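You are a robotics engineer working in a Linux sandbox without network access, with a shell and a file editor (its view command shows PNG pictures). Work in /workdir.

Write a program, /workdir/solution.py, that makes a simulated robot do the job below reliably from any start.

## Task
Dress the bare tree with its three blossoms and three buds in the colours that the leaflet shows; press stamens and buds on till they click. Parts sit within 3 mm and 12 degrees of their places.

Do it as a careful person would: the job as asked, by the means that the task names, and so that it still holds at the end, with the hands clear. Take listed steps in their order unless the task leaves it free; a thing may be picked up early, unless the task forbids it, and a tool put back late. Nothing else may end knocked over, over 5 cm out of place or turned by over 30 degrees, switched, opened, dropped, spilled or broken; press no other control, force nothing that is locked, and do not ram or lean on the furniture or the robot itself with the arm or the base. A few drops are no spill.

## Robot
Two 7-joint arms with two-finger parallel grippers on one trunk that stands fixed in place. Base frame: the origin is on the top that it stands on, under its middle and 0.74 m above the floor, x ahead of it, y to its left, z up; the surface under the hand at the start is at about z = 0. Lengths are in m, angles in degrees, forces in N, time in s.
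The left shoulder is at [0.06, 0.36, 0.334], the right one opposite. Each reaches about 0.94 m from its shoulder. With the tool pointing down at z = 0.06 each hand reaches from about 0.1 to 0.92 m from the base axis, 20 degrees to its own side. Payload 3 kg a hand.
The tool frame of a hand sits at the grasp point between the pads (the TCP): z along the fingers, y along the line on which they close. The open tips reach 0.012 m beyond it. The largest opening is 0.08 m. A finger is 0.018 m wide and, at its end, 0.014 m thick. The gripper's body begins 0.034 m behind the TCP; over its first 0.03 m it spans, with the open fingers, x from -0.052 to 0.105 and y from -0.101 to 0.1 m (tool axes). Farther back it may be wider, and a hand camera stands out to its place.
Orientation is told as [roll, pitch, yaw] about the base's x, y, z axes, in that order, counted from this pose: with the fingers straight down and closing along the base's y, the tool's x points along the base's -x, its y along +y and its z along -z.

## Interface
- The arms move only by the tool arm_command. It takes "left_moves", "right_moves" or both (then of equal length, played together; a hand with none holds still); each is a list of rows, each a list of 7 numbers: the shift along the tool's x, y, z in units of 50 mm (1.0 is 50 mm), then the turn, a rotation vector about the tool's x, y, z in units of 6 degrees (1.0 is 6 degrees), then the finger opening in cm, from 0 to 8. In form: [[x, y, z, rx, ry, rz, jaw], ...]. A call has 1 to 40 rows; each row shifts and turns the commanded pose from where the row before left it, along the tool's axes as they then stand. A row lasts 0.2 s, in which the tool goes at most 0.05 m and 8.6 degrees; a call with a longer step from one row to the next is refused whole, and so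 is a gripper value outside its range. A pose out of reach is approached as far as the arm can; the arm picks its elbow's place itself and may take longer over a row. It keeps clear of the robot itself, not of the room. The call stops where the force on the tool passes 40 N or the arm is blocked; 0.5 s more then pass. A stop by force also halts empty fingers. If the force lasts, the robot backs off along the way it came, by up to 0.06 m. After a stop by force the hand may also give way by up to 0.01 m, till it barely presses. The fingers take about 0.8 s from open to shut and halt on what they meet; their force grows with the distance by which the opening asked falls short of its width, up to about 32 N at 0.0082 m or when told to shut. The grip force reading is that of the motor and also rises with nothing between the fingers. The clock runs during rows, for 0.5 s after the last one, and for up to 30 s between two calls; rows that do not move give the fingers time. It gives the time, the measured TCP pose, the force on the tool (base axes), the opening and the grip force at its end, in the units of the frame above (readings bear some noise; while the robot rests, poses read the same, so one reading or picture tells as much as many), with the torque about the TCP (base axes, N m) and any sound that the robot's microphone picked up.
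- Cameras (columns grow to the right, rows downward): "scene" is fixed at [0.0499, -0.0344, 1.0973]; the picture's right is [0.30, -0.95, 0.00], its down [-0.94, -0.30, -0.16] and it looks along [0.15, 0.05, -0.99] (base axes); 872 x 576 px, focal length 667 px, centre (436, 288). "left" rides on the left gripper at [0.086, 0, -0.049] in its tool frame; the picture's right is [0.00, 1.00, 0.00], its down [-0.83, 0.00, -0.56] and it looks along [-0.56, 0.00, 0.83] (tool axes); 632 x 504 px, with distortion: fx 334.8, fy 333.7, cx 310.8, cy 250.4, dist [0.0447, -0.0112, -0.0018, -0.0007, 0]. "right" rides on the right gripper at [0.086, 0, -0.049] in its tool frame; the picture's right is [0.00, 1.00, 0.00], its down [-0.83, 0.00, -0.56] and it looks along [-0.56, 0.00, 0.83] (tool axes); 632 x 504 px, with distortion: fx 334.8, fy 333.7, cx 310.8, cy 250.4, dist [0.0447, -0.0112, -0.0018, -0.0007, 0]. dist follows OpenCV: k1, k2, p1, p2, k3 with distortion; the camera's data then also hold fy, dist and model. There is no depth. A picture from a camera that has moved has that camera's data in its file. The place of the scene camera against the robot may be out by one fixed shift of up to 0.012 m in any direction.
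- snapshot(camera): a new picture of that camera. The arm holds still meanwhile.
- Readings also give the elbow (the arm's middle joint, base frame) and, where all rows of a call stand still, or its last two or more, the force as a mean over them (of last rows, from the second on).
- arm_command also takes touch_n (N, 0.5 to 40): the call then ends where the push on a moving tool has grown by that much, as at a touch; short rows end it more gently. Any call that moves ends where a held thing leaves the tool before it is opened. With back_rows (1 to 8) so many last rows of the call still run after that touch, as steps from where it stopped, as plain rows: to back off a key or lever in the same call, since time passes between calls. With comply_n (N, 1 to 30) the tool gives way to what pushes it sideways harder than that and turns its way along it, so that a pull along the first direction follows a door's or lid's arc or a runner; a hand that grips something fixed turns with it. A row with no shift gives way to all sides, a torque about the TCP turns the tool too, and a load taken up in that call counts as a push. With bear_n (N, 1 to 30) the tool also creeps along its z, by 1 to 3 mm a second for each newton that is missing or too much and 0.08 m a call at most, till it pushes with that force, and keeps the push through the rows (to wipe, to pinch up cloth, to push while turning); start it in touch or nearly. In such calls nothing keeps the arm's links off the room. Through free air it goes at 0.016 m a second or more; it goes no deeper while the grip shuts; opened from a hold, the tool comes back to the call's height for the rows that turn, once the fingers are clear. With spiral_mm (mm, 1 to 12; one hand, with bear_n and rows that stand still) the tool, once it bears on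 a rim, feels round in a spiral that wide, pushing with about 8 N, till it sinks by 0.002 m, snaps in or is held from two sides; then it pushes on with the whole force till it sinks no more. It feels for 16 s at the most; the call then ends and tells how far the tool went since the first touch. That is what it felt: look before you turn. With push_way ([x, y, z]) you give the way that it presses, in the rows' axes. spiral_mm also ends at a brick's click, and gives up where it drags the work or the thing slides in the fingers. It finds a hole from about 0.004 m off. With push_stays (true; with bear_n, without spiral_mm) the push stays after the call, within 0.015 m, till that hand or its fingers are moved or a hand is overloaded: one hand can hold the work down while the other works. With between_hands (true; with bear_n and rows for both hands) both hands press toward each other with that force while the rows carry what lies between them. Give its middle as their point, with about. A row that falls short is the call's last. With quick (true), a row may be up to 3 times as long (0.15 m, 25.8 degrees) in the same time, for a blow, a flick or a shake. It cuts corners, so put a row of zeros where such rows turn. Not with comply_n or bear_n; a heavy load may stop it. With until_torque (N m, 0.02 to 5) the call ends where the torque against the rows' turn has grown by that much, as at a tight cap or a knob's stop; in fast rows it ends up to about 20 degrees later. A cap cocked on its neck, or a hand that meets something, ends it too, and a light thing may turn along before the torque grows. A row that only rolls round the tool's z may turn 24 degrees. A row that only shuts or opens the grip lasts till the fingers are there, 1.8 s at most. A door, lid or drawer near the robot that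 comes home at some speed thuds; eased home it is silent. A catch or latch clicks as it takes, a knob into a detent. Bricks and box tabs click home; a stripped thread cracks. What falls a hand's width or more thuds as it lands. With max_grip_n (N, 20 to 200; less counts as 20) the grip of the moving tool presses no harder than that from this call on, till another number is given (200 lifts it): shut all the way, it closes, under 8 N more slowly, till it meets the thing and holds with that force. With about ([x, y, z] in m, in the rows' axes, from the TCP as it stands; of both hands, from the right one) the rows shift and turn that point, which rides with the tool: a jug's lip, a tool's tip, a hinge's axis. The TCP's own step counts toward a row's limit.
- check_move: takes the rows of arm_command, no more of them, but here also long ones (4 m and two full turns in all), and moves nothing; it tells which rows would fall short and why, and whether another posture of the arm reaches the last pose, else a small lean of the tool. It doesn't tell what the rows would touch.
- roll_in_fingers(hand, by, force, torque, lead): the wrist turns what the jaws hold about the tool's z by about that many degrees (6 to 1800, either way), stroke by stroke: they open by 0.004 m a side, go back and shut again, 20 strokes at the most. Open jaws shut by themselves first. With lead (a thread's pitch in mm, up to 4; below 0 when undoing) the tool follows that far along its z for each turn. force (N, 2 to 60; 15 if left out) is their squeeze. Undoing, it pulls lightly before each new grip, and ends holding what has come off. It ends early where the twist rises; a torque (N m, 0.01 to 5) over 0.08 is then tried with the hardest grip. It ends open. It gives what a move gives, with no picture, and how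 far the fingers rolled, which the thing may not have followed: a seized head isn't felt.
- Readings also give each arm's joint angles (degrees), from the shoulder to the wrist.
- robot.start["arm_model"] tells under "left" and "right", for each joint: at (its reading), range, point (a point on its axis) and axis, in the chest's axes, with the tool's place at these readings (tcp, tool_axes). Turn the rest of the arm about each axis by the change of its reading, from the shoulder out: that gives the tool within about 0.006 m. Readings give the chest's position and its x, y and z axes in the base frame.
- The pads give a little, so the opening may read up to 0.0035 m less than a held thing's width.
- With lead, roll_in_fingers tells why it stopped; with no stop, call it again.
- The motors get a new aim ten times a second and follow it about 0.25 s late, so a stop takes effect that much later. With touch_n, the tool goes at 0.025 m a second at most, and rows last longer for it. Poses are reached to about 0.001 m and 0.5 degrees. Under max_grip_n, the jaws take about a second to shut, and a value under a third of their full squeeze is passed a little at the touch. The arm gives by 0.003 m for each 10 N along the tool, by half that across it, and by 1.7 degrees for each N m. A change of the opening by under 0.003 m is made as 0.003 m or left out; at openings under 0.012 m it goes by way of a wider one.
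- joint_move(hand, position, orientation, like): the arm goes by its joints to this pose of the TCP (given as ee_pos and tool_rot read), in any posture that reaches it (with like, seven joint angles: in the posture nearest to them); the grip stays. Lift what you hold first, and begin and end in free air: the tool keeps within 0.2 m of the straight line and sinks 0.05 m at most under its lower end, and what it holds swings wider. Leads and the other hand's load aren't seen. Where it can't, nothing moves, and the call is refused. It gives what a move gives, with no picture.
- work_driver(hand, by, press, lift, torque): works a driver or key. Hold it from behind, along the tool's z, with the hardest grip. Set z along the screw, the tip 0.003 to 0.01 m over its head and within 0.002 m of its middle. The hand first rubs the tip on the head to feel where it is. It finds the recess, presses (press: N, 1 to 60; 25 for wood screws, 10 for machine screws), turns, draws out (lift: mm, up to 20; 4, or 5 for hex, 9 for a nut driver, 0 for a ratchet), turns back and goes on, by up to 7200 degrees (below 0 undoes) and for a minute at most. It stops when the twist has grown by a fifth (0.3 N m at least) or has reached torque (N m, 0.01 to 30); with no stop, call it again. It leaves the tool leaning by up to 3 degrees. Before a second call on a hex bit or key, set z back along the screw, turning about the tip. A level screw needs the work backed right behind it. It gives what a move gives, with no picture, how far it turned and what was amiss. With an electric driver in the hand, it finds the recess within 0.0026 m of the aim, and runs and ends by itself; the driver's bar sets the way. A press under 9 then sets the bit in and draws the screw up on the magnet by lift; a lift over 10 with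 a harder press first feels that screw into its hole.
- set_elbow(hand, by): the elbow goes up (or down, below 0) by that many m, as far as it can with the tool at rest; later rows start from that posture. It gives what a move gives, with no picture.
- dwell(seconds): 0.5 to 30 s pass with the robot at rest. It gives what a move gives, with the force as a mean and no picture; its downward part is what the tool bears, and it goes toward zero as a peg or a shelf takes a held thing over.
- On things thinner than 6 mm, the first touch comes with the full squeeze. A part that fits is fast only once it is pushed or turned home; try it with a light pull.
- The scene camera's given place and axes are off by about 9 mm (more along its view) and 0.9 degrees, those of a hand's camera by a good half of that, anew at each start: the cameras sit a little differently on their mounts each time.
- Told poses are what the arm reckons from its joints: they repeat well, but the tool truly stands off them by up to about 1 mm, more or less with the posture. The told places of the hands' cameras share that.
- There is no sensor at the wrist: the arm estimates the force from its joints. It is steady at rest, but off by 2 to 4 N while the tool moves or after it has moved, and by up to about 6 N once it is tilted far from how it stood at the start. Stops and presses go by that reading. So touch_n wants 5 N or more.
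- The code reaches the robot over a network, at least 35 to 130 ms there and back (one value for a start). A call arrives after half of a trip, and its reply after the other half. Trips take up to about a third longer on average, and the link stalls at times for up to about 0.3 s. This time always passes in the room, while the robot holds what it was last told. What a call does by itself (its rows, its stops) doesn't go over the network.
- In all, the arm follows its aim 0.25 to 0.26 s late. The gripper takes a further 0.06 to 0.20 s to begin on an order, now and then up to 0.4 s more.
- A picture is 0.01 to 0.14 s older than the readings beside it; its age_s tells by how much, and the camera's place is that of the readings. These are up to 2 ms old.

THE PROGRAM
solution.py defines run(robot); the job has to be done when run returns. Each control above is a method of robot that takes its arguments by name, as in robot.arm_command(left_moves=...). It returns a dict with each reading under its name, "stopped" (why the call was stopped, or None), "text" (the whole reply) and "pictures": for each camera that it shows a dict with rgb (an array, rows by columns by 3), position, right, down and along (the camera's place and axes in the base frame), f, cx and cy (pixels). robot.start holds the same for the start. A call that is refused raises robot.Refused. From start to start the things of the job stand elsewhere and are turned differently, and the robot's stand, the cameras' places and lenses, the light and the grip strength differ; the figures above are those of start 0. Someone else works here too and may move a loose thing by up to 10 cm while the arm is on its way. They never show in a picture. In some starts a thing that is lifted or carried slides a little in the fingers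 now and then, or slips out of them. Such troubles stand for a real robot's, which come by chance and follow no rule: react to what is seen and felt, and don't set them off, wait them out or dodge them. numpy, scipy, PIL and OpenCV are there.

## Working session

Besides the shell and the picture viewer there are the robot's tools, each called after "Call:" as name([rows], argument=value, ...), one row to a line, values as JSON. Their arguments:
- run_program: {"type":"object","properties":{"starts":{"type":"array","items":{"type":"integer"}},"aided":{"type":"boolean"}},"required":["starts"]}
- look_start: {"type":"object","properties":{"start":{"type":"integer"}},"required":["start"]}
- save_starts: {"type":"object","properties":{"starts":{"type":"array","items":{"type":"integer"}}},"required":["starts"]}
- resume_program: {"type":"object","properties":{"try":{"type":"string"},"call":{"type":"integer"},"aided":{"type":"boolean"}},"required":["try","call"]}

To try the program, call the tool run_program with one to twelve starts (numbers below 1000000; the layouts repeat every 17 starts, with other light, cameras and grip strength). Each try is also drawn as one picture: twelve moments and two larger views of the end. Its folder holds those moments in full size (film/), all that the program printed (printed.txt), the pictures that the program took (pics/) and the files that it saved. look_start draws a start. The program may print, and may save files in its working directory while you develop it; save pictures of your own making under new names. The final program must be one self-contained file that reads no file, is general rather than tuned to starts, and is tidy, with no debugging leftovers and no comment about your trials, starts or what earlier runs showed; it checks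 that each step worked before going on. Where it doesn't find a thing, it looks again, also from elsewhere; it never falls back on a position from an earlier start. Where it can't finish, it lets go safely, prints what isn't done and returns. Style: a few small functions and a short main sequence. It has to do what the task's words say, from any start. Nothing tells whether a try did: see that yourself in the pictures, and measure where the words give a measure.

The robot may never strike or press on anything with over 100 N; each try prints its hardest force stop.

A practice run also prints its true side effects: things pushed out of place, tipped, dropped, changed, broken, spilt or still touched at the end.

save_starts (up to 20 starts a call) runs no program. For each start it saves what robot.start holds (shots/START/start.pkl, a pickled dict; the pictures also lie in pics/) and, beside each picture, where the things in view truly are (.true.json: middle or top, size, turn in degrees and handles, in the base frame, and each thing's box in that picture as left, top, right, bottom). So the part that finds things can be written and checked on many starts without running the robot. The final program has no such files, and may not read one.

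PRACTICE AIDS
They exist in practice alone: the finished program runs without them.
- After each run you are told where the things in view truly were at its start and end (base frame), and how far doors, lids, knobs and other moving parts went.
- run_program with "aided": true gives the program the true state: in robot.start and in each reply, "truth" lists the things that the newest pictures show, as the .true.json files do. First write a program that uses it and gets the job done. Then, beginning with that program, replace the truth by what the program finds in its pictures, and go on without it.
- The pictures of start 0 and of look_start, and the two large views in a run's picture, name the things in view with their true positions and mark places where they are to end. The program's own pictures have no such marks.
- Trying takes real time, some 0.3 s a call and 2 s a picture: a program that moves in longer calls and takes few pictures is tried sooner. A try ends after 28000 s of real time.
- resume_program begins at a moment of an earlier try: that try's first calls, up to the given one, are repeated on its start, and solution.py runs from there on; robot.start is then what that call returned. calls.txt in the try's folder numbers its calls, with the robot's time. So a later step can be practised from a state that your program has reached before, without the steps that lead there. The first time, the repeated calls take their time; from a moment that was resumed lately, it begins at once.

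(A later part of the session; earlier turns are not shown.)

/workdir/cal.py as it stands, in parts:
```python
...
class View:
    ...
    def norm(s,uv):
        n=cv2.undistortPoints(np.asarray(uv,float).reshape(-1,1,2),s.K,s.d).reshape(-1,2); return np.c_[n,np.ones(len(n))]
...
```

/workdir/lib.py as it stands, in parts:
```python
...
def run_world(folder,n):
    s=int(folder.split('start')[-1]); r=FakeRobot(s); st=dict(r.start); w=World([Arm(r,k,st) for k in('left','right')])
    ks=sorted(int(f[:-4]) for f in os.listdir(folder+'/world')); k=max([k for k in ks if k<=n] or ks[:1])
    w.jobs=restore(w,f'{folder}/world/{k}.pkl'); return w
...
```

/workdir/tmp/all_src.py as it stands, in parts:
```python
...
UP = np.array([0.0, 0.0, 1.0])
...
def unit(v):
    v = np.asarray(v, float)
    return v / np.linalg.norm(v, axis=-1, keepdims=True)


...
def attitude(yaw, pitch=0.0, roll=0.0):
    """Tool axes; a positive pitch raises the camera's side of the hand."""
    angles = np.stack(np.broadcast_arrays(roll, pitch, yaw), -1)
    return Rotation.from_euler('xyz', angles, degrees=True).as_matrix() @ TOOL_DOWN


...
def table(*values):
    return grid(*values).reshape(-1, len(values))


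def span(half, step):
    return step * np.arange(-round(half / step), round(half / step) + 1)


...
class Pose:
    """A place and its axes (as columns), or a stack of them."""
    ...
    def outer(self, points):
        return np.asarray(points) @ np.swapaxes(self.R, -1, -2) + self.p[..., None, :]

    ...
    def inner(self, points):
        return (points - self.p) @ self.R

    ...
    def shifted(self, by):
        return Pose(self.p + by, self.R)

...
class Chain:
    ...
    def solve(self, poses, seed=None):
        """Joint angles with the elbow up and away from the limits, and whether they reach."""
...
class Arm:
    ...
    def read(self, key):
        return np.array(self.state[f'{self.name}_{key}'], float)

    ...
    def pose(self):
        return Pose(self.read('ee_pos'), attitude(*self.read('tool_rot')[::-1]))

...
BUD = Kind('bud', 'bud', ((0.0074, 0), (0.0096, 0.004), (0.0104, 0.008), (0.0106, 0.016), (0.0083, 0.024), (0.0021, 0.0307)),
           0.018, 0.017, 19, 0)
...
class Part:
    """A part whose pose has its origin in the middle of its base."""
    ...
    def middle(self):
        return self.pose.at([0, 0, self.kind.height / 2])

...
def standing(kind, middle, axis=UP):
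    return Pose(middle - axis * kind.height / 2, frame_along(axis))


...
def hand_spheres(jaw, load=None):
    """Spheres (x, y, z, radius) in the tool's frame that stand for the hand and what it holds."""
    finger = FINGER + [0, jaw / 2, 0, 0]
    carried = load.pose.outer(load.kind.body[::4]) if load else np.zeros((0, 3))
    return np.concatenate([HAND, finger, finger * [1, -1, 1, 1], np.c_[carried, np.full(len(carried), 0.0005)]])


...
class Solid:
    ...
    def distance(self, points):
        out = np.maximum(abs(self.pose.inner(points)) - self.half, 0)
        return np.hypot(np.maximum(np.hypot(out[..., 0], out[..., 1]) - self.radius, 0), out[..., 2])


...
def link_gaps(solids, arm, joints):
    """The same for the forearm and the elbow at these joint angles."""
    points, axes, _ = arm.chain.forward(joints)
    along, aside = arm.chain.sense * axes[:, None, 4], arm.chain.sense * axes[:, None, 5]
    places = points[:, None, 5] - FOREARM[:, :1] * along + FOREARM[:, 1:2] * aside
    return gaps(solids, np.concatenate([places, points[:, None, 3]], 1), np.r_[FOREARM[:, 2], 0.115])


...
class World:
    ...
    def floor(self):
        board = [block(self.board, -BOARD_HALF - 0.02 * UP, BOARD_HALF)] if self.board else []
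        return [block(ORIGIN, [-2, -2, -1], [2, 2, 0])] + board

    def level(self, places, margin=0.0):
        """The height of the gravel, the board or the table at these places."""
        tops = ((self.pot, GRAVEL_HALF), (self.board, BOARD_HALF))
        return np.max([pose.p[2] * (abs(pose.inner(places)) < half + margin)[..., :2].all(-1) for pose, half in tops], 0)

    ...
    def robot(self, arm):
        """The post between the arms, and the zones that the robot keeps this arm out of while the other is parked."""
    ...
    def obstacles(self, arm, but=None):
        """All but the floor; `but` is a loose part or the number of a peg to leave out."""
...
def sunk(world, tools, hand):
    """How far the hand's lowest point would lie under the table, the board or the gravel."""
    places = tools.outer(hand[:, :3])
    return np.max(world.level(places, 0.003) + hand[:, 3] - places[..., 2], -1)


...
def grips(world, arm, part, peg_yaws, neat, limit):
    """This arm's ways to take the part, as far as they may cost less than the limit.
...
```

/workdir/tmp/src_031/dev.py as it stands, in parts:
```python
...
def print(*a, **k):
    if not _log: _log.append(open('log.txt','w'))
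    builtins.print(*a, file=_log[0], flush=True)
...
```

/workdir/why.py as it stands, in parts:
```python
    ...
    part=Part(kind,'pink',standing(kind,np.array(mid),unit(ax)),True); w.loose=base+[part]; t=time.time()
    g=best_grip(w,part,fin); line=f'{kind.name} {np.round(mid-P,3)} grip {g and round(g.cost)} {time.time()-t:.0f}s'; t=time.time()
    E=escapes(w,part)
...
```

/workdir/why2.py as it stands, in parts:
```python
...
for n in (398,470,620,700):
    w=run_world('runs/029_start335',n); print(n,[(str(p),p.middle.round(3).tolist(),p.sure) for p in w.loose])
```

View /workdir/tmp/sheet.png

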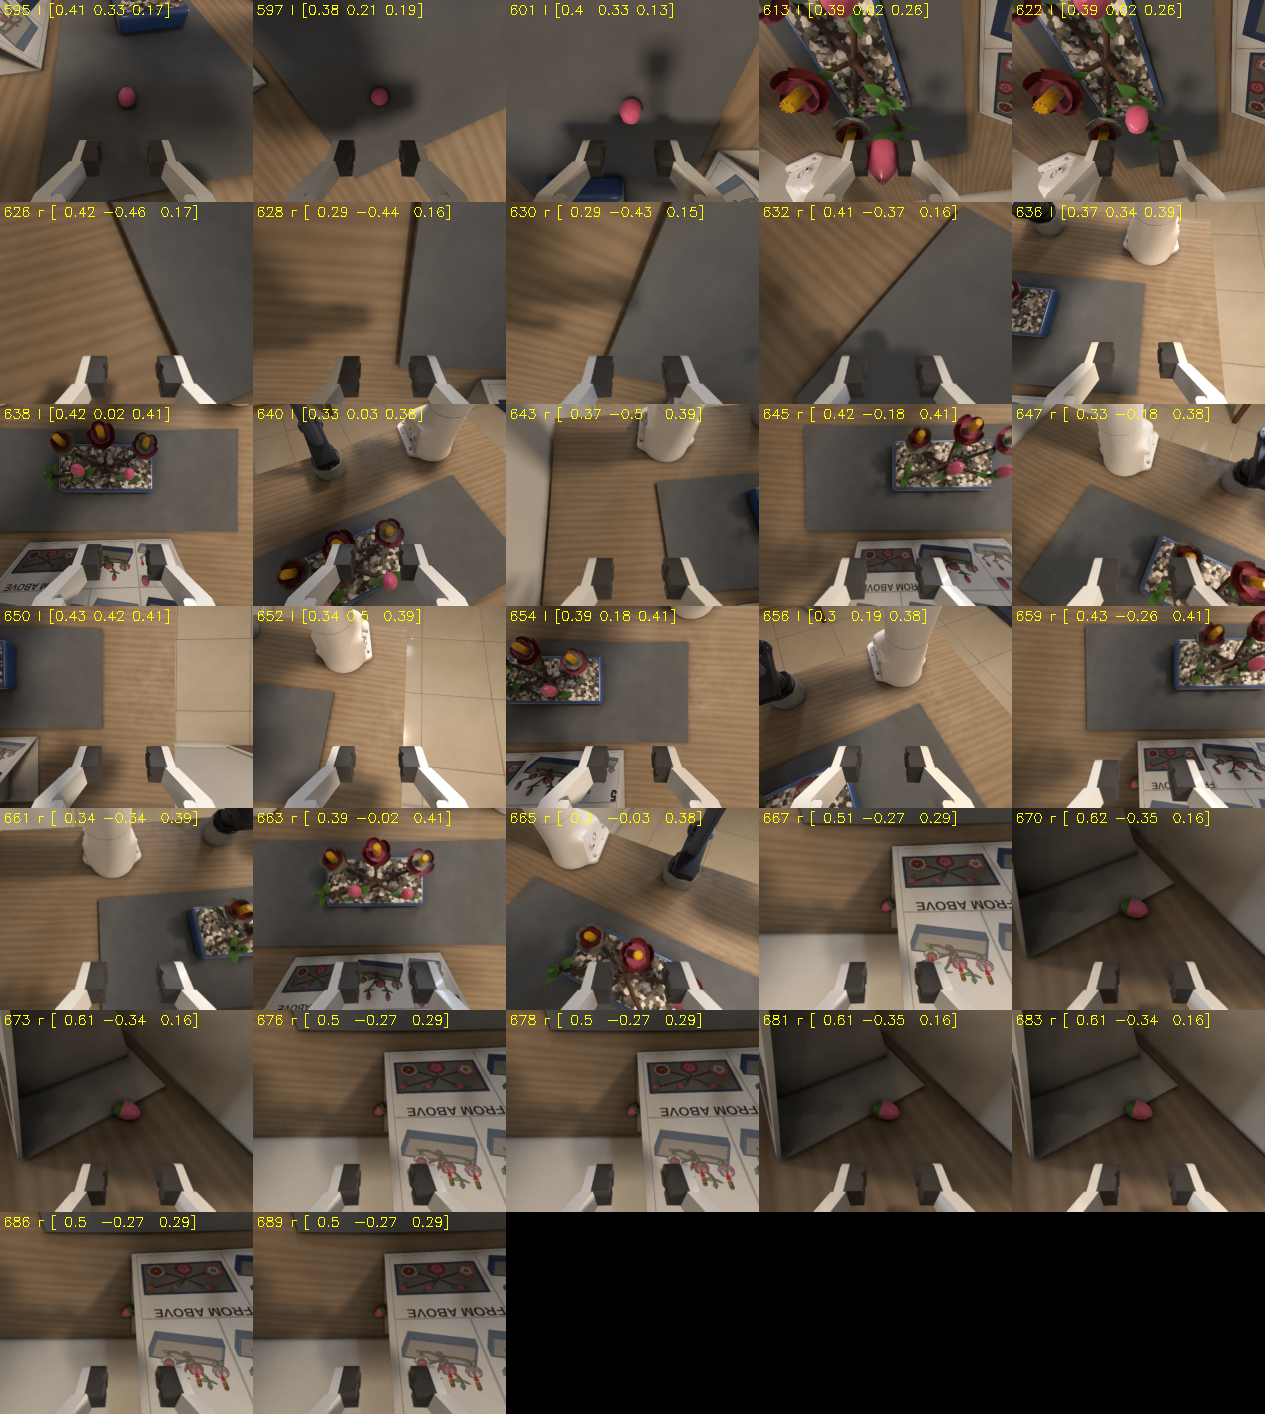

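```bash
cd /workdir; cat > slips.py <<'E'
import glob,re,sys,numpy as np
num=lambda s:np.array([float(x) for x in re.findall(r'-?\d+\.?\d*(?:e-?\d+)?',s)])
for f in sorted(glob.glob('runs/0[1-9]*/log.txt')):
    L=open(f).read().split('\n')
    for i,l in enumerate(L):
        m=re.search(r'the (.*) (has slipped out|did not come up|did not get down)',l)
        if not m or any('DROP' in x for x in L[max(0,i-4):i]): continue
        mv=[x for x in L[max(0,i-8):i] if re.match(r'   \[\d+\] t=',x)]
        if len(mv)<2: continue
        P=[num(re.search(r'(left|right) (\[.*?\])',x)[2]) for x in mv]; w=[float(re.search(r'w=([\d.-]+)',x)[1]) for x in mv]; T=[float(re.search(r't=([\d.]+)',x)[1]) for x in mv]
        k=next((k for k in range(1,len(w)) if w[k]<0.008<=w[k-1]),len(w)-1)
        nxt=next((x for x in L[i:] if x.startswith('GRIP '+m[1])),None)
        q=num(re.search(r'\[.*?\]',nxt)[0]) if nxt else None
        g=next((x for x in L[i::-1] if x.startswith('GRIP')),'')
        print(f[5:-8].ljust(14),m[1].ljust(17),m[2][:8],P[k-1].round(2),P[k].round(2),f'{T[k]-T[k-1]:.1f}s','->',None if q is None else (q.round(2),round(float(np.linalg.norm((q-(P[k]+P[k-1])/2)[:2])),2)),g[-18:],'thud' if 'thud' in mv[k] else '')
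E
python slips.py; python - <<'E'
import json
for t in json.load(open('/workdir/shots/12/pics/000_scene.true.json')) if isinstance(json.load(open('/workdir/shots/12/pics/000_scene.true.json')),list) else json.load(open('/workdir/shots/12/pics/000_scene.true.json')).values():
    if isinstance(t,dict) and ('leaflet' in t.get('name','') or 'board' in t.get('name','')): print(t)
    elif isinstance(t,list): print([x for x in t if 'leaflet' in str(x)])
E
```

```text
018_start1     yellow stamen     did not  [0.36 0.26 0.08] [0.36 0.26 0.08] 0.8s -> (array([0.38, 0.3 , 0.03]), 0.04)  regrips 0 cost 22 
018_start1     yellow stamen     did not  [0.36 0.3  0.04] [0.36 0.3  0.08] 1.4s -> (array([0.38, 0.3 , 0.03]), 0.02)  regrips 0 cost 22 
018_start2     yellow stamen     did not  [0.33 0.38 0.06] [0.33 0.37 0.07] 1.0s -> None regrips 2 cost 283 
018_start2     yellow stamen     did not  [0.33 0.38 0.06] [0.33 0.37 0.07] 0.8s -> None regrips 2 cost 283 
018_start2     yellow stamen     did not  [0.33 0.38 0.05] [0.33 0.37 0.07] 1.2s -> None regrips 2 cost 283 
018_start2     yellow stamen     did not  [0.33 0.39 0.04] [0.33 0.37 0.07] 1.3s -> None regrips 2 cost 283 
018_start2     yellow stamen     did not  [0.37 0.37 0.07] [0.37 0.37 0.07] 0.9s -> None regrips 2 cost 283 
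018_start2     yellow stamen     did not  [0.37 0.37 0.07] [0.37 0.37 0.07] 0.8s -> None regrips 2 cost 283 
018_start2     yellow stamen     did not  [0.37 0.38 0.06] [0.37 0.37 0.07] 0.8s -> None regrips 2 cost 283 
018_start2     yellow stamen     did not  [0.41 0.37 0.07] [0.41 0.37 0.07] 0.8s -> None regrips 2 cost 283 
018_start2     yellow stamen     did not  [0.37 0.38 0.06] [0.37 0.37 0.07] 0.8s -> None regrips 2 cost 283 
018_start2     yellow stamen     did not  [0.37 0.37 0.06] [0.37 0.37 0.07] 0.8s -> None regrips 2 cost 283 
018_start2     yellow stamen     did not  [0.37 0.37 0.06] [0.37 0.37 0.07] 0.8s -> None regrips 2 cost 283 
018_start2     yellow stamen     did not  [0.37 0.38 0.06] [0.37 0.37 0.07] 1.0s -> None regrips 2 cost 283 
018_start2     yellow stamen     did not  [0.37 0.37 0.06] [0.37 0.37 0.07] 0.8s -> None regrips 2 cost 283 
018_start2     yellow stamen     did not  [0.37 0.38 0.06] [0.37 0.37 0.07] 0.8s -> None regrips 2 cost 283 
018_start2     yellow stamen     did not  [0.37 0.38 0.06] [0.37 0.37 0.07] 0.8s -> None regrips 2 cost 283 
018_start2     yellow stamen     did not  [0.37 0.38 0.06] [0.37 0.37 0.07] 0.8s -> None regrips 2 cost 283 
018_start2     yellow stamen     did not  [0.37 0.38 0.06] [0.37 0.37 0.07] 0.8s -> None regrips 2 cost 283 
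018_start2     yellow stamen     did not  [0.37 0.38 0.06] [0.37 0.37 0.07] 0.8s -> None regrips 2 cost 283 
018_start2     yellow stamen     did not  [0.37 0.38 0.06] [0.37 0.37 0.07] 0.7s -> None regrips 2 cost 283 
018_start2     yellow stamen     did not  [0.37 0.38 0.06] [0.37 0.37 0.07] 0.8s -> None regrips 2 cost 283 
018_start2     yellow stamen     did not  [0.37 0.38 0.06] [0.37 0.37 0.07] 0.8s -> None regrips 2 cost 283 
018_start2     yellow stamen     did not  [0.37 0.38 0.06] [0.37 0.37 0.07] 1.0s -> None regrips 2 cost 283 
019_start1     yellow stamen     did not  [0.39 0.26 0.02] [0.4  0.25 0.07] 1.7s -> (array([0.5 , 0.  , 0.02]), 0.27) regrips 1 cost 151 
020_start0     pink large ring   has slip [0.39 0.26 0.07] [0.4  0.27 0.08] 3.1s -> (array([0.39, 0.28, 0.  ]), 0.01) regrips 1 cost 130 
020_start0     yellow stamen     has slip [0.4  0.15 0.08] [0.41 0.08 0.11] 1.9s -> (array([0.41, 0.11, 0.01]), 0.0)  regrips 0 cost 25 
022_start8     red small ring    has slip [0.42 0.32 0.07] [0.46 0.35 0.21] 3.1s -> None regrips 1 cost 132 thud
024_start8     pink bud          did not  [ 0.36 -0.19  0.07] [ 0.36 -0.18  0.05] 1.2s -> (array([ 0.34, -0.26,  0.02]), 0.08) regrips 1 cost 154 
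026_start15    pink large ring   did not  [0.4  0.31 0.03] [0.4  0.31 0.08] 1.8s -> (array([0.4 , 0.31, 0.01]), 0.0)  regrips 0 cost 43 
026_start15    pink large ring   has slip [0.4  0.31 0.08] [0.4  0.31 0.08] 2.0s -> (array([0.4 , 0.31, 0.01]), 0.0)  regrips 0 cost 43 
026_start15    yellow stamen     has slip [ 0.38 -0.25  0.07] [ 0.38 -0.25  0.08] 3.0s -> (array([ 0.45, -0.21,  0.02]), 0.08) regrips 1 cost 145 
026_start15    pink bud          did not  [ 0.22 -0.02  0.02] [ 0.21 -0.02  0.07] 1.6s -> (array([ 0.23, -0.02,  0.02]), 0.02) regrips 2 cost 356 
026_start15    pink bud          has slip [ 0.24 -0.16  0.08] [ 0.27 -0.14  0.11] 1.4s -> (array([ 0.26, -0.13,  0.02]), 0.02)  regrips 0 cost 32 
027_start307   pink small ring   did not  [0.48 0.34 0.03] [0.48 0.34 0.08] 1.5s -> (array([0.48, 0.34, 0.01]), 0.0)  regrips 0 cost 27 
027_start307   pink small ring   has slip [0.48 0.34 0.08] [0.44 0.34 0.08] 1.9s -> (array([0.48, 0.34, 0.01]), 0.02)  regrips 0 cost 27 
027_start307   yellow stamen     has slip [0.43 0.24 0.06] [0.39 0.26 0.07] 2.8s -> (array([0.43, 0.24, 0.02]), 0.02) regrips 2 cost 268 
027_start307   pink bud          has slip [ 0.33 -0.32  0.08] [ 0.33 -0.32  0.08] 1.3s -> (array([ 0.29, -0.23,  0.02]), 0.1) regrips 1 cost 138 
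027_start307   pink bud          has slip [ 0.32 -0.27  0.07] [ 0.33 -0.27  0.08] 3.6s -> (array([ 0.23, -0.26,  0.02]), 0.09) regrips 1 cost 140 
028_start335   red small ring    has slip [0.28 0.37 0.07] [0.32 0.34 0.08] 2.6s -> (array([0.31, 0.37, 0.  ]), 0.01) regrips 1 cost 127 
028_start337   pink bud          has slip [0.47 0.34 0.13] [0.47 0.39 0.12] 1.2s -> (array([ 0.45, -0.29,  0.02]), 0.65) regrips 2 cost 382 thud
028_start337   pink bud          did not  [ 0.4  -0.4   0.62] [0.4  0.4  0.62] 2.6s -> (array([ 0.41, -0.3 ,  0.02]), 0.3) regrips 1 cost 228 
028_start337   pink bud          has slip [ 0.32 -0.21  0.12] [ 0.34 -0.18  0.13] 1.1s -> (array([ 0.25, -0.15,  0.02]), 0.09)  regrips 0 cost 35 
028_start337   yellow stamen     did not  [ 0.28 -0.17  0.06] [ 0.28 -0.17  0.08] 1.0s -> (array([ 0.28, -0.17,  0.01]), 0.0)  regrips 0 cost 33 
029_start337   pink bud          has slip [ 0.45 -0.22  0.07] [ 0.43 -0.22  0.08] 2.9s -> (array([ 0.39, -0.2 ,  0.02]), 0.05) regrips 1 cost 144 
030_start335   yellow stamen     has slip [0.4  0.21 0.08] [0.42 0.17 0.11] 2.5s -> (array([0.42, 0.17, 0.02]), 0.02)  regrips 0 cost 24 
[{'name': 'blossom tree leaflet', 'centre': [0.625, -0.05, 0.133], 'size': [0.42, 0.193, 0.265], 'yaw': -89.0, 'tilt': 0, 'foot_top_z': [0.0, 0.265], 'box': [361, 0, 654, 201]}]
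```

```bash
cd /workdir; cat grip_map.py; cat plan_test.py; python - <<'E'
import cv2,numpy as np
a=[cv2.imread(f'runs/031_start1015/pics/{n}_right.png') for n in (670,667)]
cv2.imwrite('tmp/two.png',np.clip(np.hstack(a)*1.8,0,255).astype(np.uint8))
E
```

```text
from plan_test import *
import sys
def dressed(s,bare=False):
    r,w=layout(s,0); w.loose=[]
    w.done=[] if bare else [Job(p,k,'x') for k in(LARGE,SMALL) for p in range(3)]+[Job(p,STAMEN,'x') for p in range(2)]
    return w
if __name__=='__main__':
    s=int(sys.argv[1]); w=dressed(s); print('pot',w.pot.p)
    kind={'s':STAMEN,'b':BUD}[sys.argv[2]]
    for dx,dy in eval(sys.argv[3]):
        c=[]; t0=time.time()
        for a in (0,60,120):
            m=w.pot.p+[dx,dy,0]; m[2]=w.level(m)+kind.radius
            p=Part(kind,'x',standing(kind,m,turn(UP,a)@[1,0,0]),True); w.loose=[p]
            g=best_grip(w,p,w.arms)
            c.append('X' if not g else f'{g.cost:.0f}')
        print(dx,dy,c,f'{(time.time()-t0)/3:.0f}s',flush=True)
from lib import *
import sys,time
class Fake:
    class Refused(Exception): pass
    def __init__(s,n):
        s.start=pickle.load(open(f'shots/{n%17}/start.pkl','rb')); s.moves=0
    def joint_move(s,hand,position,orientation,like):
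        s.moves+=1; s.top=max(getattr(s,'top',0),position[2])
        return {'stopped':None,hand+'_ee_pos':position,hand+'_tool_rot':orientation,hand+'_joint angles':like}
def layout(s,seed=0):
    r=Fake(s); st=dict(r.start); w=World([Arm(r,n,st) for n in('left','right')]); T=LAY[s]
    lf=np.array([t for t in T if 'leaflet' in t['name']][0]['centre']); b=np.array(([t['centre'] for t in T if 'board' in t['name']]+[{12:[.35,-.03,0],13:[.3,.02,0],14:[.35,.07,0]}.get(s)])[0])
    lf0=np.array([t for t in LAY[0] if 'leaflet' in t['name']][0]['centre'])
    w.board=level_pose(*b[:2],0.009); w.pot=level_pose(b[0]-0.03,b[1],0.046); w.panel=Pose(W[17]['panel'][0]-lf0+lf,np.eye(3))
    rng=np.random.default_rng(seed+s)
    for t in T:
        if t['name'] in KIND:
            k=KIND[t['name']]; ax=true_axis(t)
            if k.family=='ring' and t['tilt']>5:
                off=np.array(t['centre'])-b; e=abs(off[:2])-BOARD_HALF[:2]; i=e.argmax(); d=np.zeros(3); d[i]=np.sign(off[i]); ax=UP*np.cos(np.radians(t['tilt']))+d*np.sin(np.radians(t['tilt']))
            elif t['tilt']==90 and seed: ax=turn(UP,rng.uniform(0,360))@ax
            w.loose.append(Part(k,'x',standing(k,np.array(t['centre']),ax),True))
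    for a in w.arms: a.swing(a.parking,a.parked_joints[0])
    return r,w
import lib
G=lib.__dict__; orig=G['travel']
def tv(world,arm,goal,joints):
    try: orig(world,arm,goal,joints)
    except Trouble as e:
        obs=world.obstacles(arm)+world.floor(); hand=hand_spheres(max(arm.jaw,arm.width),arm.load)
        for nm,q,told in(('from',arm.joints,arm.pose),('to  ',joints,goal)):
            pts,_,t=arm.chain.forward(q[None])
            H=np.array([hand_gaps([o],t,hand)[0] for o in obs]); L=np.array([link_gaps([o],arm,q[None])[0] for o in obs])
            print('  ',arm.name,nm,np.round(told.p,3),np.round(Rotation.from_matrix(told.R@TOOL_DOWN).as_euler('xyz',degrees=True)).astype(int),np.round(q).astype(int),f'hand {H.min()*1000:.0f}',np.round(obs[H.argmin()].pose.p,2),f'link {L.min()*1000:.0f}',np.round(obs[L.argmin()].pose.p,2))
        raise
G['travel']=tv
if __name__=='__main__':
  for s in map(int,sys.argv[2:]):
    r,w=layout(s,int(sys.argv[1])); t0=time.time(); out=[]
    for job in [Job(p,k,'x') for k in(LARGE,SMALL,STAMEN) for p in range(3)]+[Job(p,BUD,'x') for p in(3,4,5)]:
        fin={a:[heading(t.R[:,1])-90 for t,_ in ways_to_peg(w,a,job)[:16]] for a in w.arms}
        part=[p for p in w.loose if p.kind is job.kind][0]; line=f"{job.kind.name[:2]}{job.peg}[{''.join(a.name[0] for a in fin if fin[a])}]"
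        for a in w.arms: a.dead_ends=[]
        for it in range(6):
            try:
                for a in w.arms: a.snap=lambda:None; a.look=lambda:None; a.jaw=0.04; a.state[a.name+'_width']=0.04
                list(look_twice(w,part.middle))
                g=best_grip(w,part,fin)
                if not g: line+=f' NOGRIP{part.middle}'; w.loose.remove(part); break
                a=g.arm; line+=f' {a.name[0]}{g.cost:.0f}'
                a.jaw=g.jaw; go(w,a,approach(g.tool),g.joints); w.loose.remove(part); a.load=g.load; a.jaw=0; a.state[a.name+'_width']=g.widths[0]
                if g.regrips==0:
                    r.top=0; go(w,a,*ways_to_peg(w,a,job)[0]); line+=f'^{r.top*100:.0f} tw{w.mistwist(job.kind,heading((a.pose@a.load.pose).R[:,0])):.0f}'; a.load=None; break
                tool,j,part=best_way_down(w,a,fin); r.top=0; go(w,a,approach(tool),j); line+=f'^{r.top*100:.0f}'; a.load=None; w.loose.append(part)
            except Trouble as e:
                line+=f' TROUBLE {e} {part.middle}'
                if part not in w.loose: w.loose.append(part)
                for a in w.arms: a.load=None
        if part in w.loose: w.loose.remove(part); line+=' FAILED'
        w.done.append(job); out.append(line)
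    print(s,f'{time.time()-t0:.0f}s',r.moves,' | '.join(out),flush=True)
```

View /workdir/tmp/two.png

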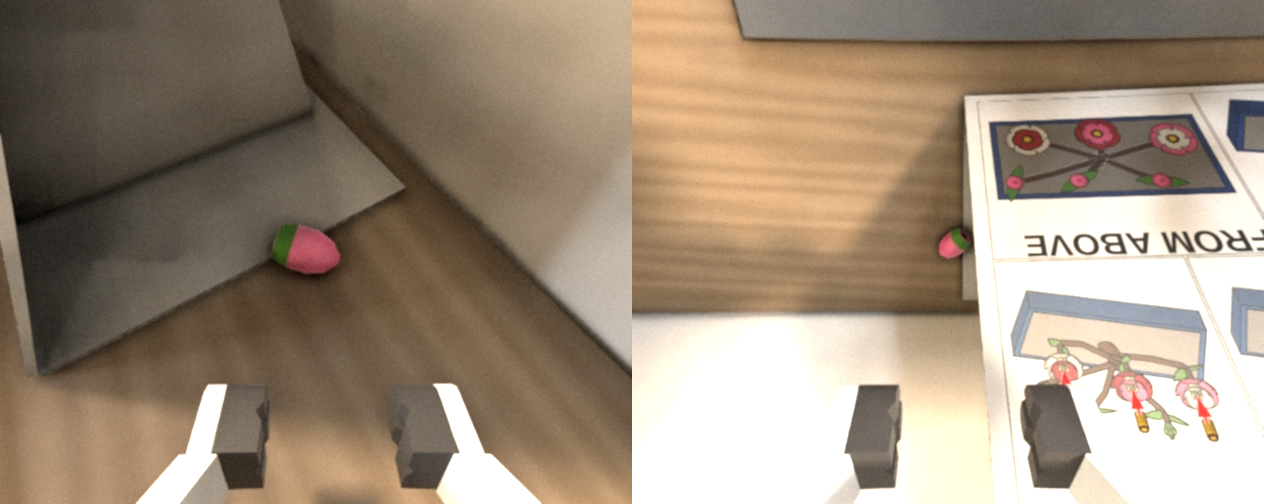

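```bash
cd /workdir; cat > traps.py <<'E'
from lib import *
import sys,time
def world():
    w=run_world('runs/029_start335',620); w.loose=[]; return w
def places(w):
    P,B=w.pot.p,w.board.p; r=0.0108; X,Y=[1,0,0],[0,1,0]; Lf=w.panel.p
    yield 'pot front',[(P+[-0.063-r,y,0],Y) for y in span(0.12,0.04)]
    yield 'pot back',[(P+[0.063+r,y,0],Y) for y in span(0.12,0.04)]
    yield 'pot sides',[(P+[x,s*(0.128+r),0],X) for s in(1,-1) for x in span(0.05,0.05)]
    yield 'board front',[(B+[-0.15-r,y,0],Y) for y in span(0.35,0.07)]
    yield 'board back',[(B+[0.15+r,y,0],Y) for y in span(0.35,0.07)]
    yield 'board sides',[(B+[x,s*(0.38+r),0],X) for s in(1,-1) for x in span(0.12,0.12)]
    yield 'leaflet foot',[(np.array([0.518,B[1]+y-0.02,0]),Y) for y in span(0.2,0.1)]
    yield 'leaflet sides',[(np.array([x,B[1]-0.02+s*0.22,0]),X) for s in(1,-1) for x in (0.55,0.6,0.657)]
    yield 'back wall',[(np.array([0.735-r,y,0]),Y) for y in (-0.55,-0.4,0.3,0.45)]
    yield 'side wall',[(np.array([x,B[1]-0.66+r,0]),X) for x in (0.2,0.35,0.5,0.6)]
def best(w,p,n=4):
    G=[g.cost for arm in w.arms for neat in (True,False) for _ in range(n) for g in grips(w,arm,p,[],neat,2000)]
    return f'{min(G):.0f}' if G else 'X'
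if __name__=='__main__':
    w=world()
    for i,(name,L) in enumerate(places(w)):
        if i%2!=int(sys.argv[1]): continue
        out=[]; t=time.time()
        for m,ax in L:
            m=np.array(m,float); m[2]=w.level(m)+BUD.radius
            p=Part(BUD,'pink',standing(BUD,m,unit(ax)),True); w.loose=[p]; out.append(best(w,p))
        print(name,out,f'{time.time()-t:.0f}s',flush=True)
E
(OMP_NUM_THREADS=1 timeout 560 python traps.py 0 > tmp/t0.txt 2>&1 & OMP_NUM_THREADS=1 timeout 560 python traps.py 1 > tmp/t1.txt 2>&1; wait); cat tmp/t0.txt tmp/t1.txt
```

```text
pot front ['X', 'X', 'X', 'X', 'X', 'X', 'X'] 16s
pot sides ['681', 'X', '424', '530', '593', 'X'] 14s
board back ['316', '336', '396', '438', 'X', 'X', '649', '525', '326', '272', '277'] 82s
leaflet foot ['396', '540', 'X', 'X', '452'] 32s
back wall ['X', 'X', 'X', 'X'] 15s
pot back ['X', 'X', 'X', 'X', 'X', 'X', '414'] 15s
board front ['349', '332', '314', '339', '350', '387', '342', '338', '329', '329', '340'] 78s
board sides ['277', '290', '276', '280', '280', '284'] 62s
leaflet sides ['X', 'X', 'X', '468', 'X', 'X'] 38s
side wall ['X', 'X', 'X', 'X'] 14s
```

```bash
cd /workdir; cat > why3.py <<'E'
from traps import *
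w=world(); P=w.pot.p
print([t for t in LAY[0] if 'tree' in t['name'] and 'leaf' not in t['name']])
for name,m,ax in (('front',P+[-0.0738,0.0,0],[0,1,0]),('front',P+[-0.0738,0.08,0],[0,1,0]),('back',P+[0.0738,0,0],[0,1,0]),('back',P+[0.0738,-0.08,0],[0,1,0]),('wall',[0.724,-0.45,0],[0,1,0]),('side',[0.35,-0.68,0],[1,0,0]),('leaf',[0.657,-0.269,0],[1,0,0]),('groove',[0.511,-0.03,0],[0,1,0])):
    m=np.array(m,float); m[2]=w.level(m)+BUD.radius; print(name,m)
    yaw,pitch,roll,slide=table(range(0,360,10),range(-40,80,10),span(24,12),span(0.008,0.004)).T
    tools=Pose(m+slide[:,None]*attitude(yaw)[...,0],attitude(yaw,pitch,roll)); hand=hand_spheres(0.04)
    lift=sunk(w,tools,hand)+0.0015; tools=tools.shifted(np.maximum(lift,0)[:,None]*UP); ok=lift<0.012
    tools=tools[ok]; O=np.c_[yaw,pitch,roll,slide*1000][ok]
    for arm in w.arms:
        obs=w.obstacles(arm); places=tools.outer(hand[:,:3])
        Hs=np.array([((o.pose.inner(places).__abs__()-o.half).max(-1).clip(max=0)*(o.radius==0)+o.distance(places)-hand[:,3]).min(1) for o in obs]); H=Hs.min(0)
        k=np.argsort(-H)[:400]; J,reached=arm.chain.solve(tools[k]); L=link_gaps(obs+w.floor(),arm,J)
        relaxed=(abs(J[:,2])<45)&(abs(J[:,4])<105)&(abs(J[:,6]-arm.chain.middle[6])<151.5)
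        good=np.flatnonzero(reached&relaxed&(L>0))[:3]
        print(' ',arm.name,'best hand',[(O[i].tolist(),round(H[i]*1000,1)) for i in k[:2]],'reach',reached.sum(),(reached&relaxed).sum(),'ok',[(O[k[i]].tolist(),round(H[k[i]]*1000,1),obs[Hs[:,k[i]].argmin()].pose.p.round(2).tolist()) for i in good],flush=True)
E
OMP_NUM_THREADS=1 timeout 560 python why3.py 2>&1 | sed 's/np.float64//g'
```

```text
[{'name': 'bare tree', 'centre': [0.322, -0.13, 0.087], 'size': [0.26, 0.134, 0.155], 'yaw': -90.0, 'tilt': 0, 'foot_top_z': [0.009, 0.164], 'box': [454, 173, 637, 296]}]
front [ 0.2465 -0.0302  0.0196]
  left best hand [([0.0, -30.0, 0.0, 8.0], (-2.1)), ([350.0, -30.0, 0.0, 8.0], (-2.5))] reach 227 196 ok [([0.0, -20.0, 0.0, 0.0], (-6.0), [0.28, -0.03, 0.11]), ([0.0, -20.0, 0.0, 8.0], (-6.0), [0.28, -0.03, 0.11]), ([0.0, -20.0, 0.0, 4.0], (-6.0), [0.28, -0.03, 0.11])]
  right best hand [([0.0, -30.0, 0.0, 8.0], (-2.1)), ([350.0, -30.0, 0.0, 8.0], (-2.5))] reach 220 179 ok [([0.0, -20.0, 12.0, 4.0], (-6.0), [0.28, -0.03, 0.11]), ([0.0, -20.0, 12.0, 8.0], (-6.0), [0.28, -0.03, 0.11]), ([350.0, -10.0, 12.0, 8.0], (-6.6), [0.28, -0.03, 0.14])]
front [0.2465 0.0498 0.0196]
  left best hand [([0.0, -30.0, 0.0, 8.0], (3.2)), ([350.0, -30.0, 12.0, 8.0], (0.7))] reach 231 185 ok [([0.0, -10.0, 12.0, 8.0], (-6.0), [0.3, 0.06, 0.1]), ([0.0, -10.0, -12.0, 8.0], (-6.0), [0.3, 0.06, 0.1]), ([340.0, -10.0, 12.0, 8.0], (-6.0), [0.3, 0.06, 0.1])]
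  right best hand [([0.0, -30.0, 0.0, 8.0], (3.2)), ([350.0, -30.0, 12.0, 8.0], (0.7))] reach 244 214 ok [([0.0, -20.0, 0.0, 8.0], (-4.0), [0.3, 0.06, 0.1]), ([10.0, -20.0, 0.0, 8.0], (-5.5), [0.28, -0.03, 0.11]), ([0.0, -10.0, 12.0, 8.0], (-6.0), [0.3, 0.06, 0.1])]
back [ 0.3941 -0.0302  0.0196]
  left best hand [([180.0, -30.0, 0.0, 8.0], (2.2)), ([170.0, -30.0, 12.0, 8.0], (0.7))] reach 219 219 ok [([180.0, -30.0, 0.0, 8.0], (2.2), [0.36, 0.03, 0.13]), ([170.0, -30.0, 12.0, 8.0], (0.7), [0.32, -0.03, 0.02]), ([190.0, -30.0, -12.0, 8.0], (0.7), [0.32, -0.03, 0.02])]
  right best hand [([180.0, -30.0, 0.0, 8.0], (2.2)), ([170.0, -30.0, 12.0, 8.0], (0.7))] reach 219 219 ok [([180.0, -30.0, 0.0, 8.0], (2.2), [0.36, 0.03, 0.13]), ([170.0, -30.0, 12.0, 8.0], (0.7), [0.32, -0.03, 0.02]), ([190.0, -30.0, -12.0, 8.0], (0.7), [0.32, -0.03, 0.02])]
back [ 0.3941 -0.1102  0.0196]
  left best hand [([190.0, -30.0, -12.0, 8.0], (-0.4)), ([190.0, -30.0, 0.0, 8.0], (-2.5))] reach 236 236 ok [([190.0, -30.0, -12.0, 8.0], (-0.4), [0.36, -0.14, 0.12]), ([190.0, -30.0, 0.0, 8.0], (-2.5), [0.32, -0.03, 0.02]), ([180.0, -30.0, 0.0, 8.0], (-3.0), [0.36, -0.14, 0.12])]
  right best hand [([190.0, -30.0, -12.0, 8.0], (-0.4)), ([190.0, -30.0, 0.0, 8.0], (-2.5))] reach 236 236 ok [([190.0, -30.0, -12.0, 8.0], (-0.4), [0.36, -0.14, 0.12]), ([190.0, -30.0, 0.0, 8.0], (-2.5), [0.32, -0.03, 0.02]), ([180.0, -30.0, 0.0, 8.0], (-3.0), [0.36, -0.14, 0.12])]
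wall [ 0.724  -0.45    0.0106]
  left best hand [([180.0, 60.0, 0.0, -8.0], (-12.1)), ([0.0, -30.0, 0.0, 8.0], (-15.8))] reach 0 0 ok []
  right best hand [([180.0, 60.0, 0.0, -8.0], (-12.1)), ([0.0, -30.0, 0.0, 8.0], (-15.8))] reach 306 248 ok [([0.0, -30.0, 0.0, 8.0], (-15.8), [1.36, 0.0, 1.0]), ([350.0, -30.0, 12.0, 8.0], (-17.0), [1.36, 0.0, 1.0]), ([10.0, -30.0, -12.0, 8.0], (-17.0), [1.36, 0.0, 1.0])]
side [ 0.35   -0.68    0.0106]
  left best hand [([90.0, 60.0, 0.0, -8.0], (-7.7)), ([270.0, -30.0, 0.0, 8.0], (-11.4))] reach 0 0 ok []
  right best hand [([90.0, 60.0, 0.0, -8.0], (-7.7)), ([270.0, -30.0, 0.0, 8.0], (-11.4))] reach 321 174 ok [([80.0, 60.0, 0.0, -8.0], (-11.5), [0.0, -1.34, 1.0]), ([80.0, 60.0, 0.0, -4.0], (-15.4), [0.0, -1.34, 1.0]), ([70.0, 60.0, 0.0, -8.0], (-16.8), [0.0, -1.34, 1.0])]
leaf [ 0.657  -0.269   0.0106]
  left best hand [([240.0, 60.0, 0.0, -8.0], (-17.0)), ([230.0, 50.0, -12.0, -8.0], (-18.1))] reach 0 0 ok []
  right best hand [([240.0, 60.0, 0.0, -8.0], (-17.0)), ([230.0, 50.0, -12.0, -8.0], (-18.1))] reach 372 341 ok [([240.0, 60.0, 0.0, -8.0], (-17.0), [0.69, -0.05, 0.08]), ([230.0, 50.0, -12.0, -8.0], (-18.1), [0.69, -0.05, 0.08]), ([250.0, 60.0, 0.0, -8.0], (-19.9), [1.36, 0.0, 1.0])]
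groove [ 0.511  -0.03    0.0106]
  left best hand [([0.0, 0.0, 0.0, 8.0], (7.7)), ([0.0, 0.0, 0.0, 4.0], (4.2))] reach 384 373 ok [([0.0, 10.0, 0.0, 8.0], (-3.9), [0.69, -0.05, 0.08]), ([10.0, 0.0, -12.0, -8.0], (-6.0), [0.69, -0.05, 0.08]), ([10.0, 0.0, 0.0, -4.0], (-6.4), [0.69, -0.05, 0.08])]
  right best hand [([0.0, 0.0, 0.0, 8.0], (7.7)), ([0.0, 0.0, 0.0, 4.0], (4.2))] reach 379 369 ok [([0.0, 0.0, 0.0, 8.0], (7.7), [0.69, -0.05, 0.08]), ([0.0, 0.0, 0.0, 4.0], (4.2), [0.69, -0.05, 0.08]), ([10.0, 0.0, 0.0, 8.0], (3.9), [0.69, -0.05, 0.08])]
```

```bash
cd /workdir; python - <<'E'
import glob,json,os,numpy as np
F=sorted(glob.glob('runs/031_start1003/pics/*.json'),key=lambda f:int(os.path.basename(f).split('_')[0]))
calls=[l.split() for l in open('runs/031_start1003/calls.txt')]
snaps=[int(c[0]) for c in calls if c[-1]=='snapshot']
F=[f for f in F if not os.path.basename(f).startswith('000')]
print(len(F),len(snaps))
print(' '.join(f"{n}:{os.path.basename(f)[:-5]}{np.round(json.load(open(f))['position'],2).tolist()}" for n,f in zip(snaps,F) if n>520))
E
```

```text
152 152
522:575_right[0.4, -0.38, 0.17] 525:578_right[0.39, -0.56, 0.08] 536:590_right[0.43, -0.48, 0.19] 538:592_right[0.32, -0.45, 0.17] 541:595_right[0.4, -0.36, 0.13] 550:604_left[0.37, 0.34, 0.39] 552:606_left[0.42, 0.02, 0.41] 554:609_left[0.33, 0.03, 0.38] 557:612_right[0.37, -0.5, 0.4] 559:614_right[0.42, -0.18, 0.41] 561:616_right[0.33, -0.19, 0.38] 564:619_left[0.26, -0.08, 0.3] 568:623_right[0.44, -0.53, 0.18] 570:625_right[0.36, -0.42, 0.17] 573:628_right[0.39, -0.41, 0.12] 584:640_right[0.38, -0.49, 0.18] 586:642_right[0.36, -0.38, 0.17] 589:645_right[0.35, -0.56, 0.08] 600:656_right[0.42, -0.49, 0.19] 602:658_right[0.43, -0.37, 0.17] 605:661_right[0.44, -0.36, 0.13] 617:674_right[0.3, -0.02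, 0.25] 624:681_right[0.3, -0.02, 0.25] 627:684_right[0.28, -0.31, 0.19] 629:686_right[0.3, -0.39, 0.16] 632:689_right[0.28, -0.32, 0.17] 642:699_right[0.3, -0.46, 0.17] 644:701_right[0.3, -0.33, 0.18] 647:704_right[0.33, -0.37, 0.17] 659:717_right[0.4, -0.52, 0.17] 661:719_right[0.45, -0.4, 0.19] 665:723_right[0.36, -0.43, 0.13] 674:732_right[0.29, -0.21, 0.26] 681:739_right[0.28, -0.21, 0.26] 684:742_right[0.43, -0.23, 0.17] 687:745_right[0.49, -0.33, 0.18] 691:749_right[0.41, -0.31, 0.12] 704:763_right[0.39, -0.45, 0.17] 706:765_right[0.32, -0.34, 0.17] 709:768_right[0.34, -0.46, 0.08] 720:779_right[0.39, -0.45, 0.17] 722:781_right[0.38, -0.33, 0.19] 725:784_right[0.33, -0.31, 0.13] 733:793_right[0.3, -0.17, 0.24] 743:803_right[0.3, -0.17, 0.24]
```

```bash
cd /workdir; sed -n 539,551p runs/031_start1003/calls.txt; cat > solution.py <<'E'
def run(robot):
    print(robot.start['text'][:1200])
E
```

```text
539 828.4 s arm_command
540 831.2 s joint_move
541 831.3 s snapshot
542 833.9 s arm_command
543 835.0 s arm_command
544 836.6 s arm_command
545 838.4 s joint_move
546 839.3 s joint_move
547 841.6 s arm_command
548 844.2 s joint_move
549 846.6 s joint_move
550 846.7 s snapshot
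551 849.1 s joint_move
```

Call:
resume_program(try="031_start1003", call=546, aided=true)

```text
start 1003: the program ran to its end; ended at 839 s after 0 calls; force stops 0; side effects: none; picture: runs/032_start1003/film.png
truly, at the start (base frame, m): large petal ring middle [0.392, 0.259, 0.014], turned 5.0 degrees; small petal ring middle [0.302, 0.036, 0.017], turned 83.0 degrees; large petal ring middle [0.478, -0.055, 0.018], turned 115.0 degrees; small petal ring middle [0.14, 0.071, 0.008], turned 23.0 degrees; large petal ring middle [0.429, 0.133, 0.018], turned 166.0 degrees; small petal ring middle [0.562, 0.155, 0.008], turned 114.0 degrees; stamen middle [0.123, -0.262, 0.007], turned 11.0 degrees; flower bud middle [0.529, -0.405, 0.011], turned -162.0 degrees; stamen middle [0.45, -0.306, 0.016], turned -102.0 degrees; flower bud middle [0.495, -0.285, 0.019], turned -97.0 degrees; stamen middle [0.525, -0.151, 0.007], turned 2.0 degrees; flower bud middle [0.28, -0.31, 0.019], turned 138.0 degrees; blossom tree leaflet middle [0.63, -0.13, 0.133], turned -90.0 degrees; bare tree middle [0.322, -0.13, 0.087], turned -90.0 degrees; grey project board middle [0.35, -0.13, 0.005], turned -90.0 degrees
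truly, at the end (base frame, m): large petal ring middle [0.298, -0.038, 0.122], turned -17.0 degrees; small petal ring middle [0.298, -0.038, 0.13], turned -3.0 degrees; large petal ring middle [0.284, -0.126, 0.136], turned 133.0 degrees; small petal ring middle [0.284, -0.126, 0.144], turned -17.0 degrees; large petal ring middle [0.29, -0.214, 0.116], turned -19.0 degrees; small petal ring middle [0.29, -0.214, 0.124], turned 54.0 degrees; stamen middle [0.284, -0.126, 0.156], turned 82.0 degrees; flower bud middle [0.405, -0.49, 0.025], turned -75.0 degrees; stamen middle [0.298, -0.038, 0.142], turned 79.0 degrees; flower bud middle [0.495, -0.285, 0.019], turned -97.0 degrees; stamen middle [0.29, -0.214, 0.136], turned 45.0 degrees; flower bud middle [0.279, -0.311, 0.02], turned 138.0 degrees; bare tree middle [0.321, -0.13, 0.087], turned -90.0 degrees; grey project board middle [0.35, -0.13, 0.005], turned -90.0 degrees; blossom tree leaflet middle [0.63, -0.13, 0.133], turned -90.0 degrees
t: 839.3
left_ee_pos: [0.4003, 0.4, 0.6199]
left_tool_rot: [-0.2, -0.1, 0.0]
left_ft_force: [0.1, -0.2, 0.4]
left_ft_torque: [0.01, 0.02, 0.01]
left_width: 0.0248
left_finger_force: 0.1
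left_joint angles: [-6.3, -31.5, -0.3, 106.3, 0.0, 105.1, -6.5]
left_elbow: [-0.0341, 0.3499, 0.647]
right_ee_pos: [0.4043, -0.4875, 0.1003]
right_tool_rot: [0.3, 0.0, -90.1]
right_ft_force: [-1.3, 1.7, 1.8]
right_ft_torque: [-0.19, -0.06, -0.17]
right_width: 0.0
right_finger_force: 27.3
right_joint angles: [-20.6, 0.5, 0.2, 162.2, 0.3, 16.9, 69.5]
right_elbow: [0.1401, -0.3898, 0.6492]
chest position: [0.0003, 0.0, 0.3339]
chest axes: [[1.0, 0.0, 0.0], [0.0, 1.0, 0.0], [0.0, 0.0, 1.0]]
stopped (right hand): the held thing left the tool; the commanded pose is now the measured one
```

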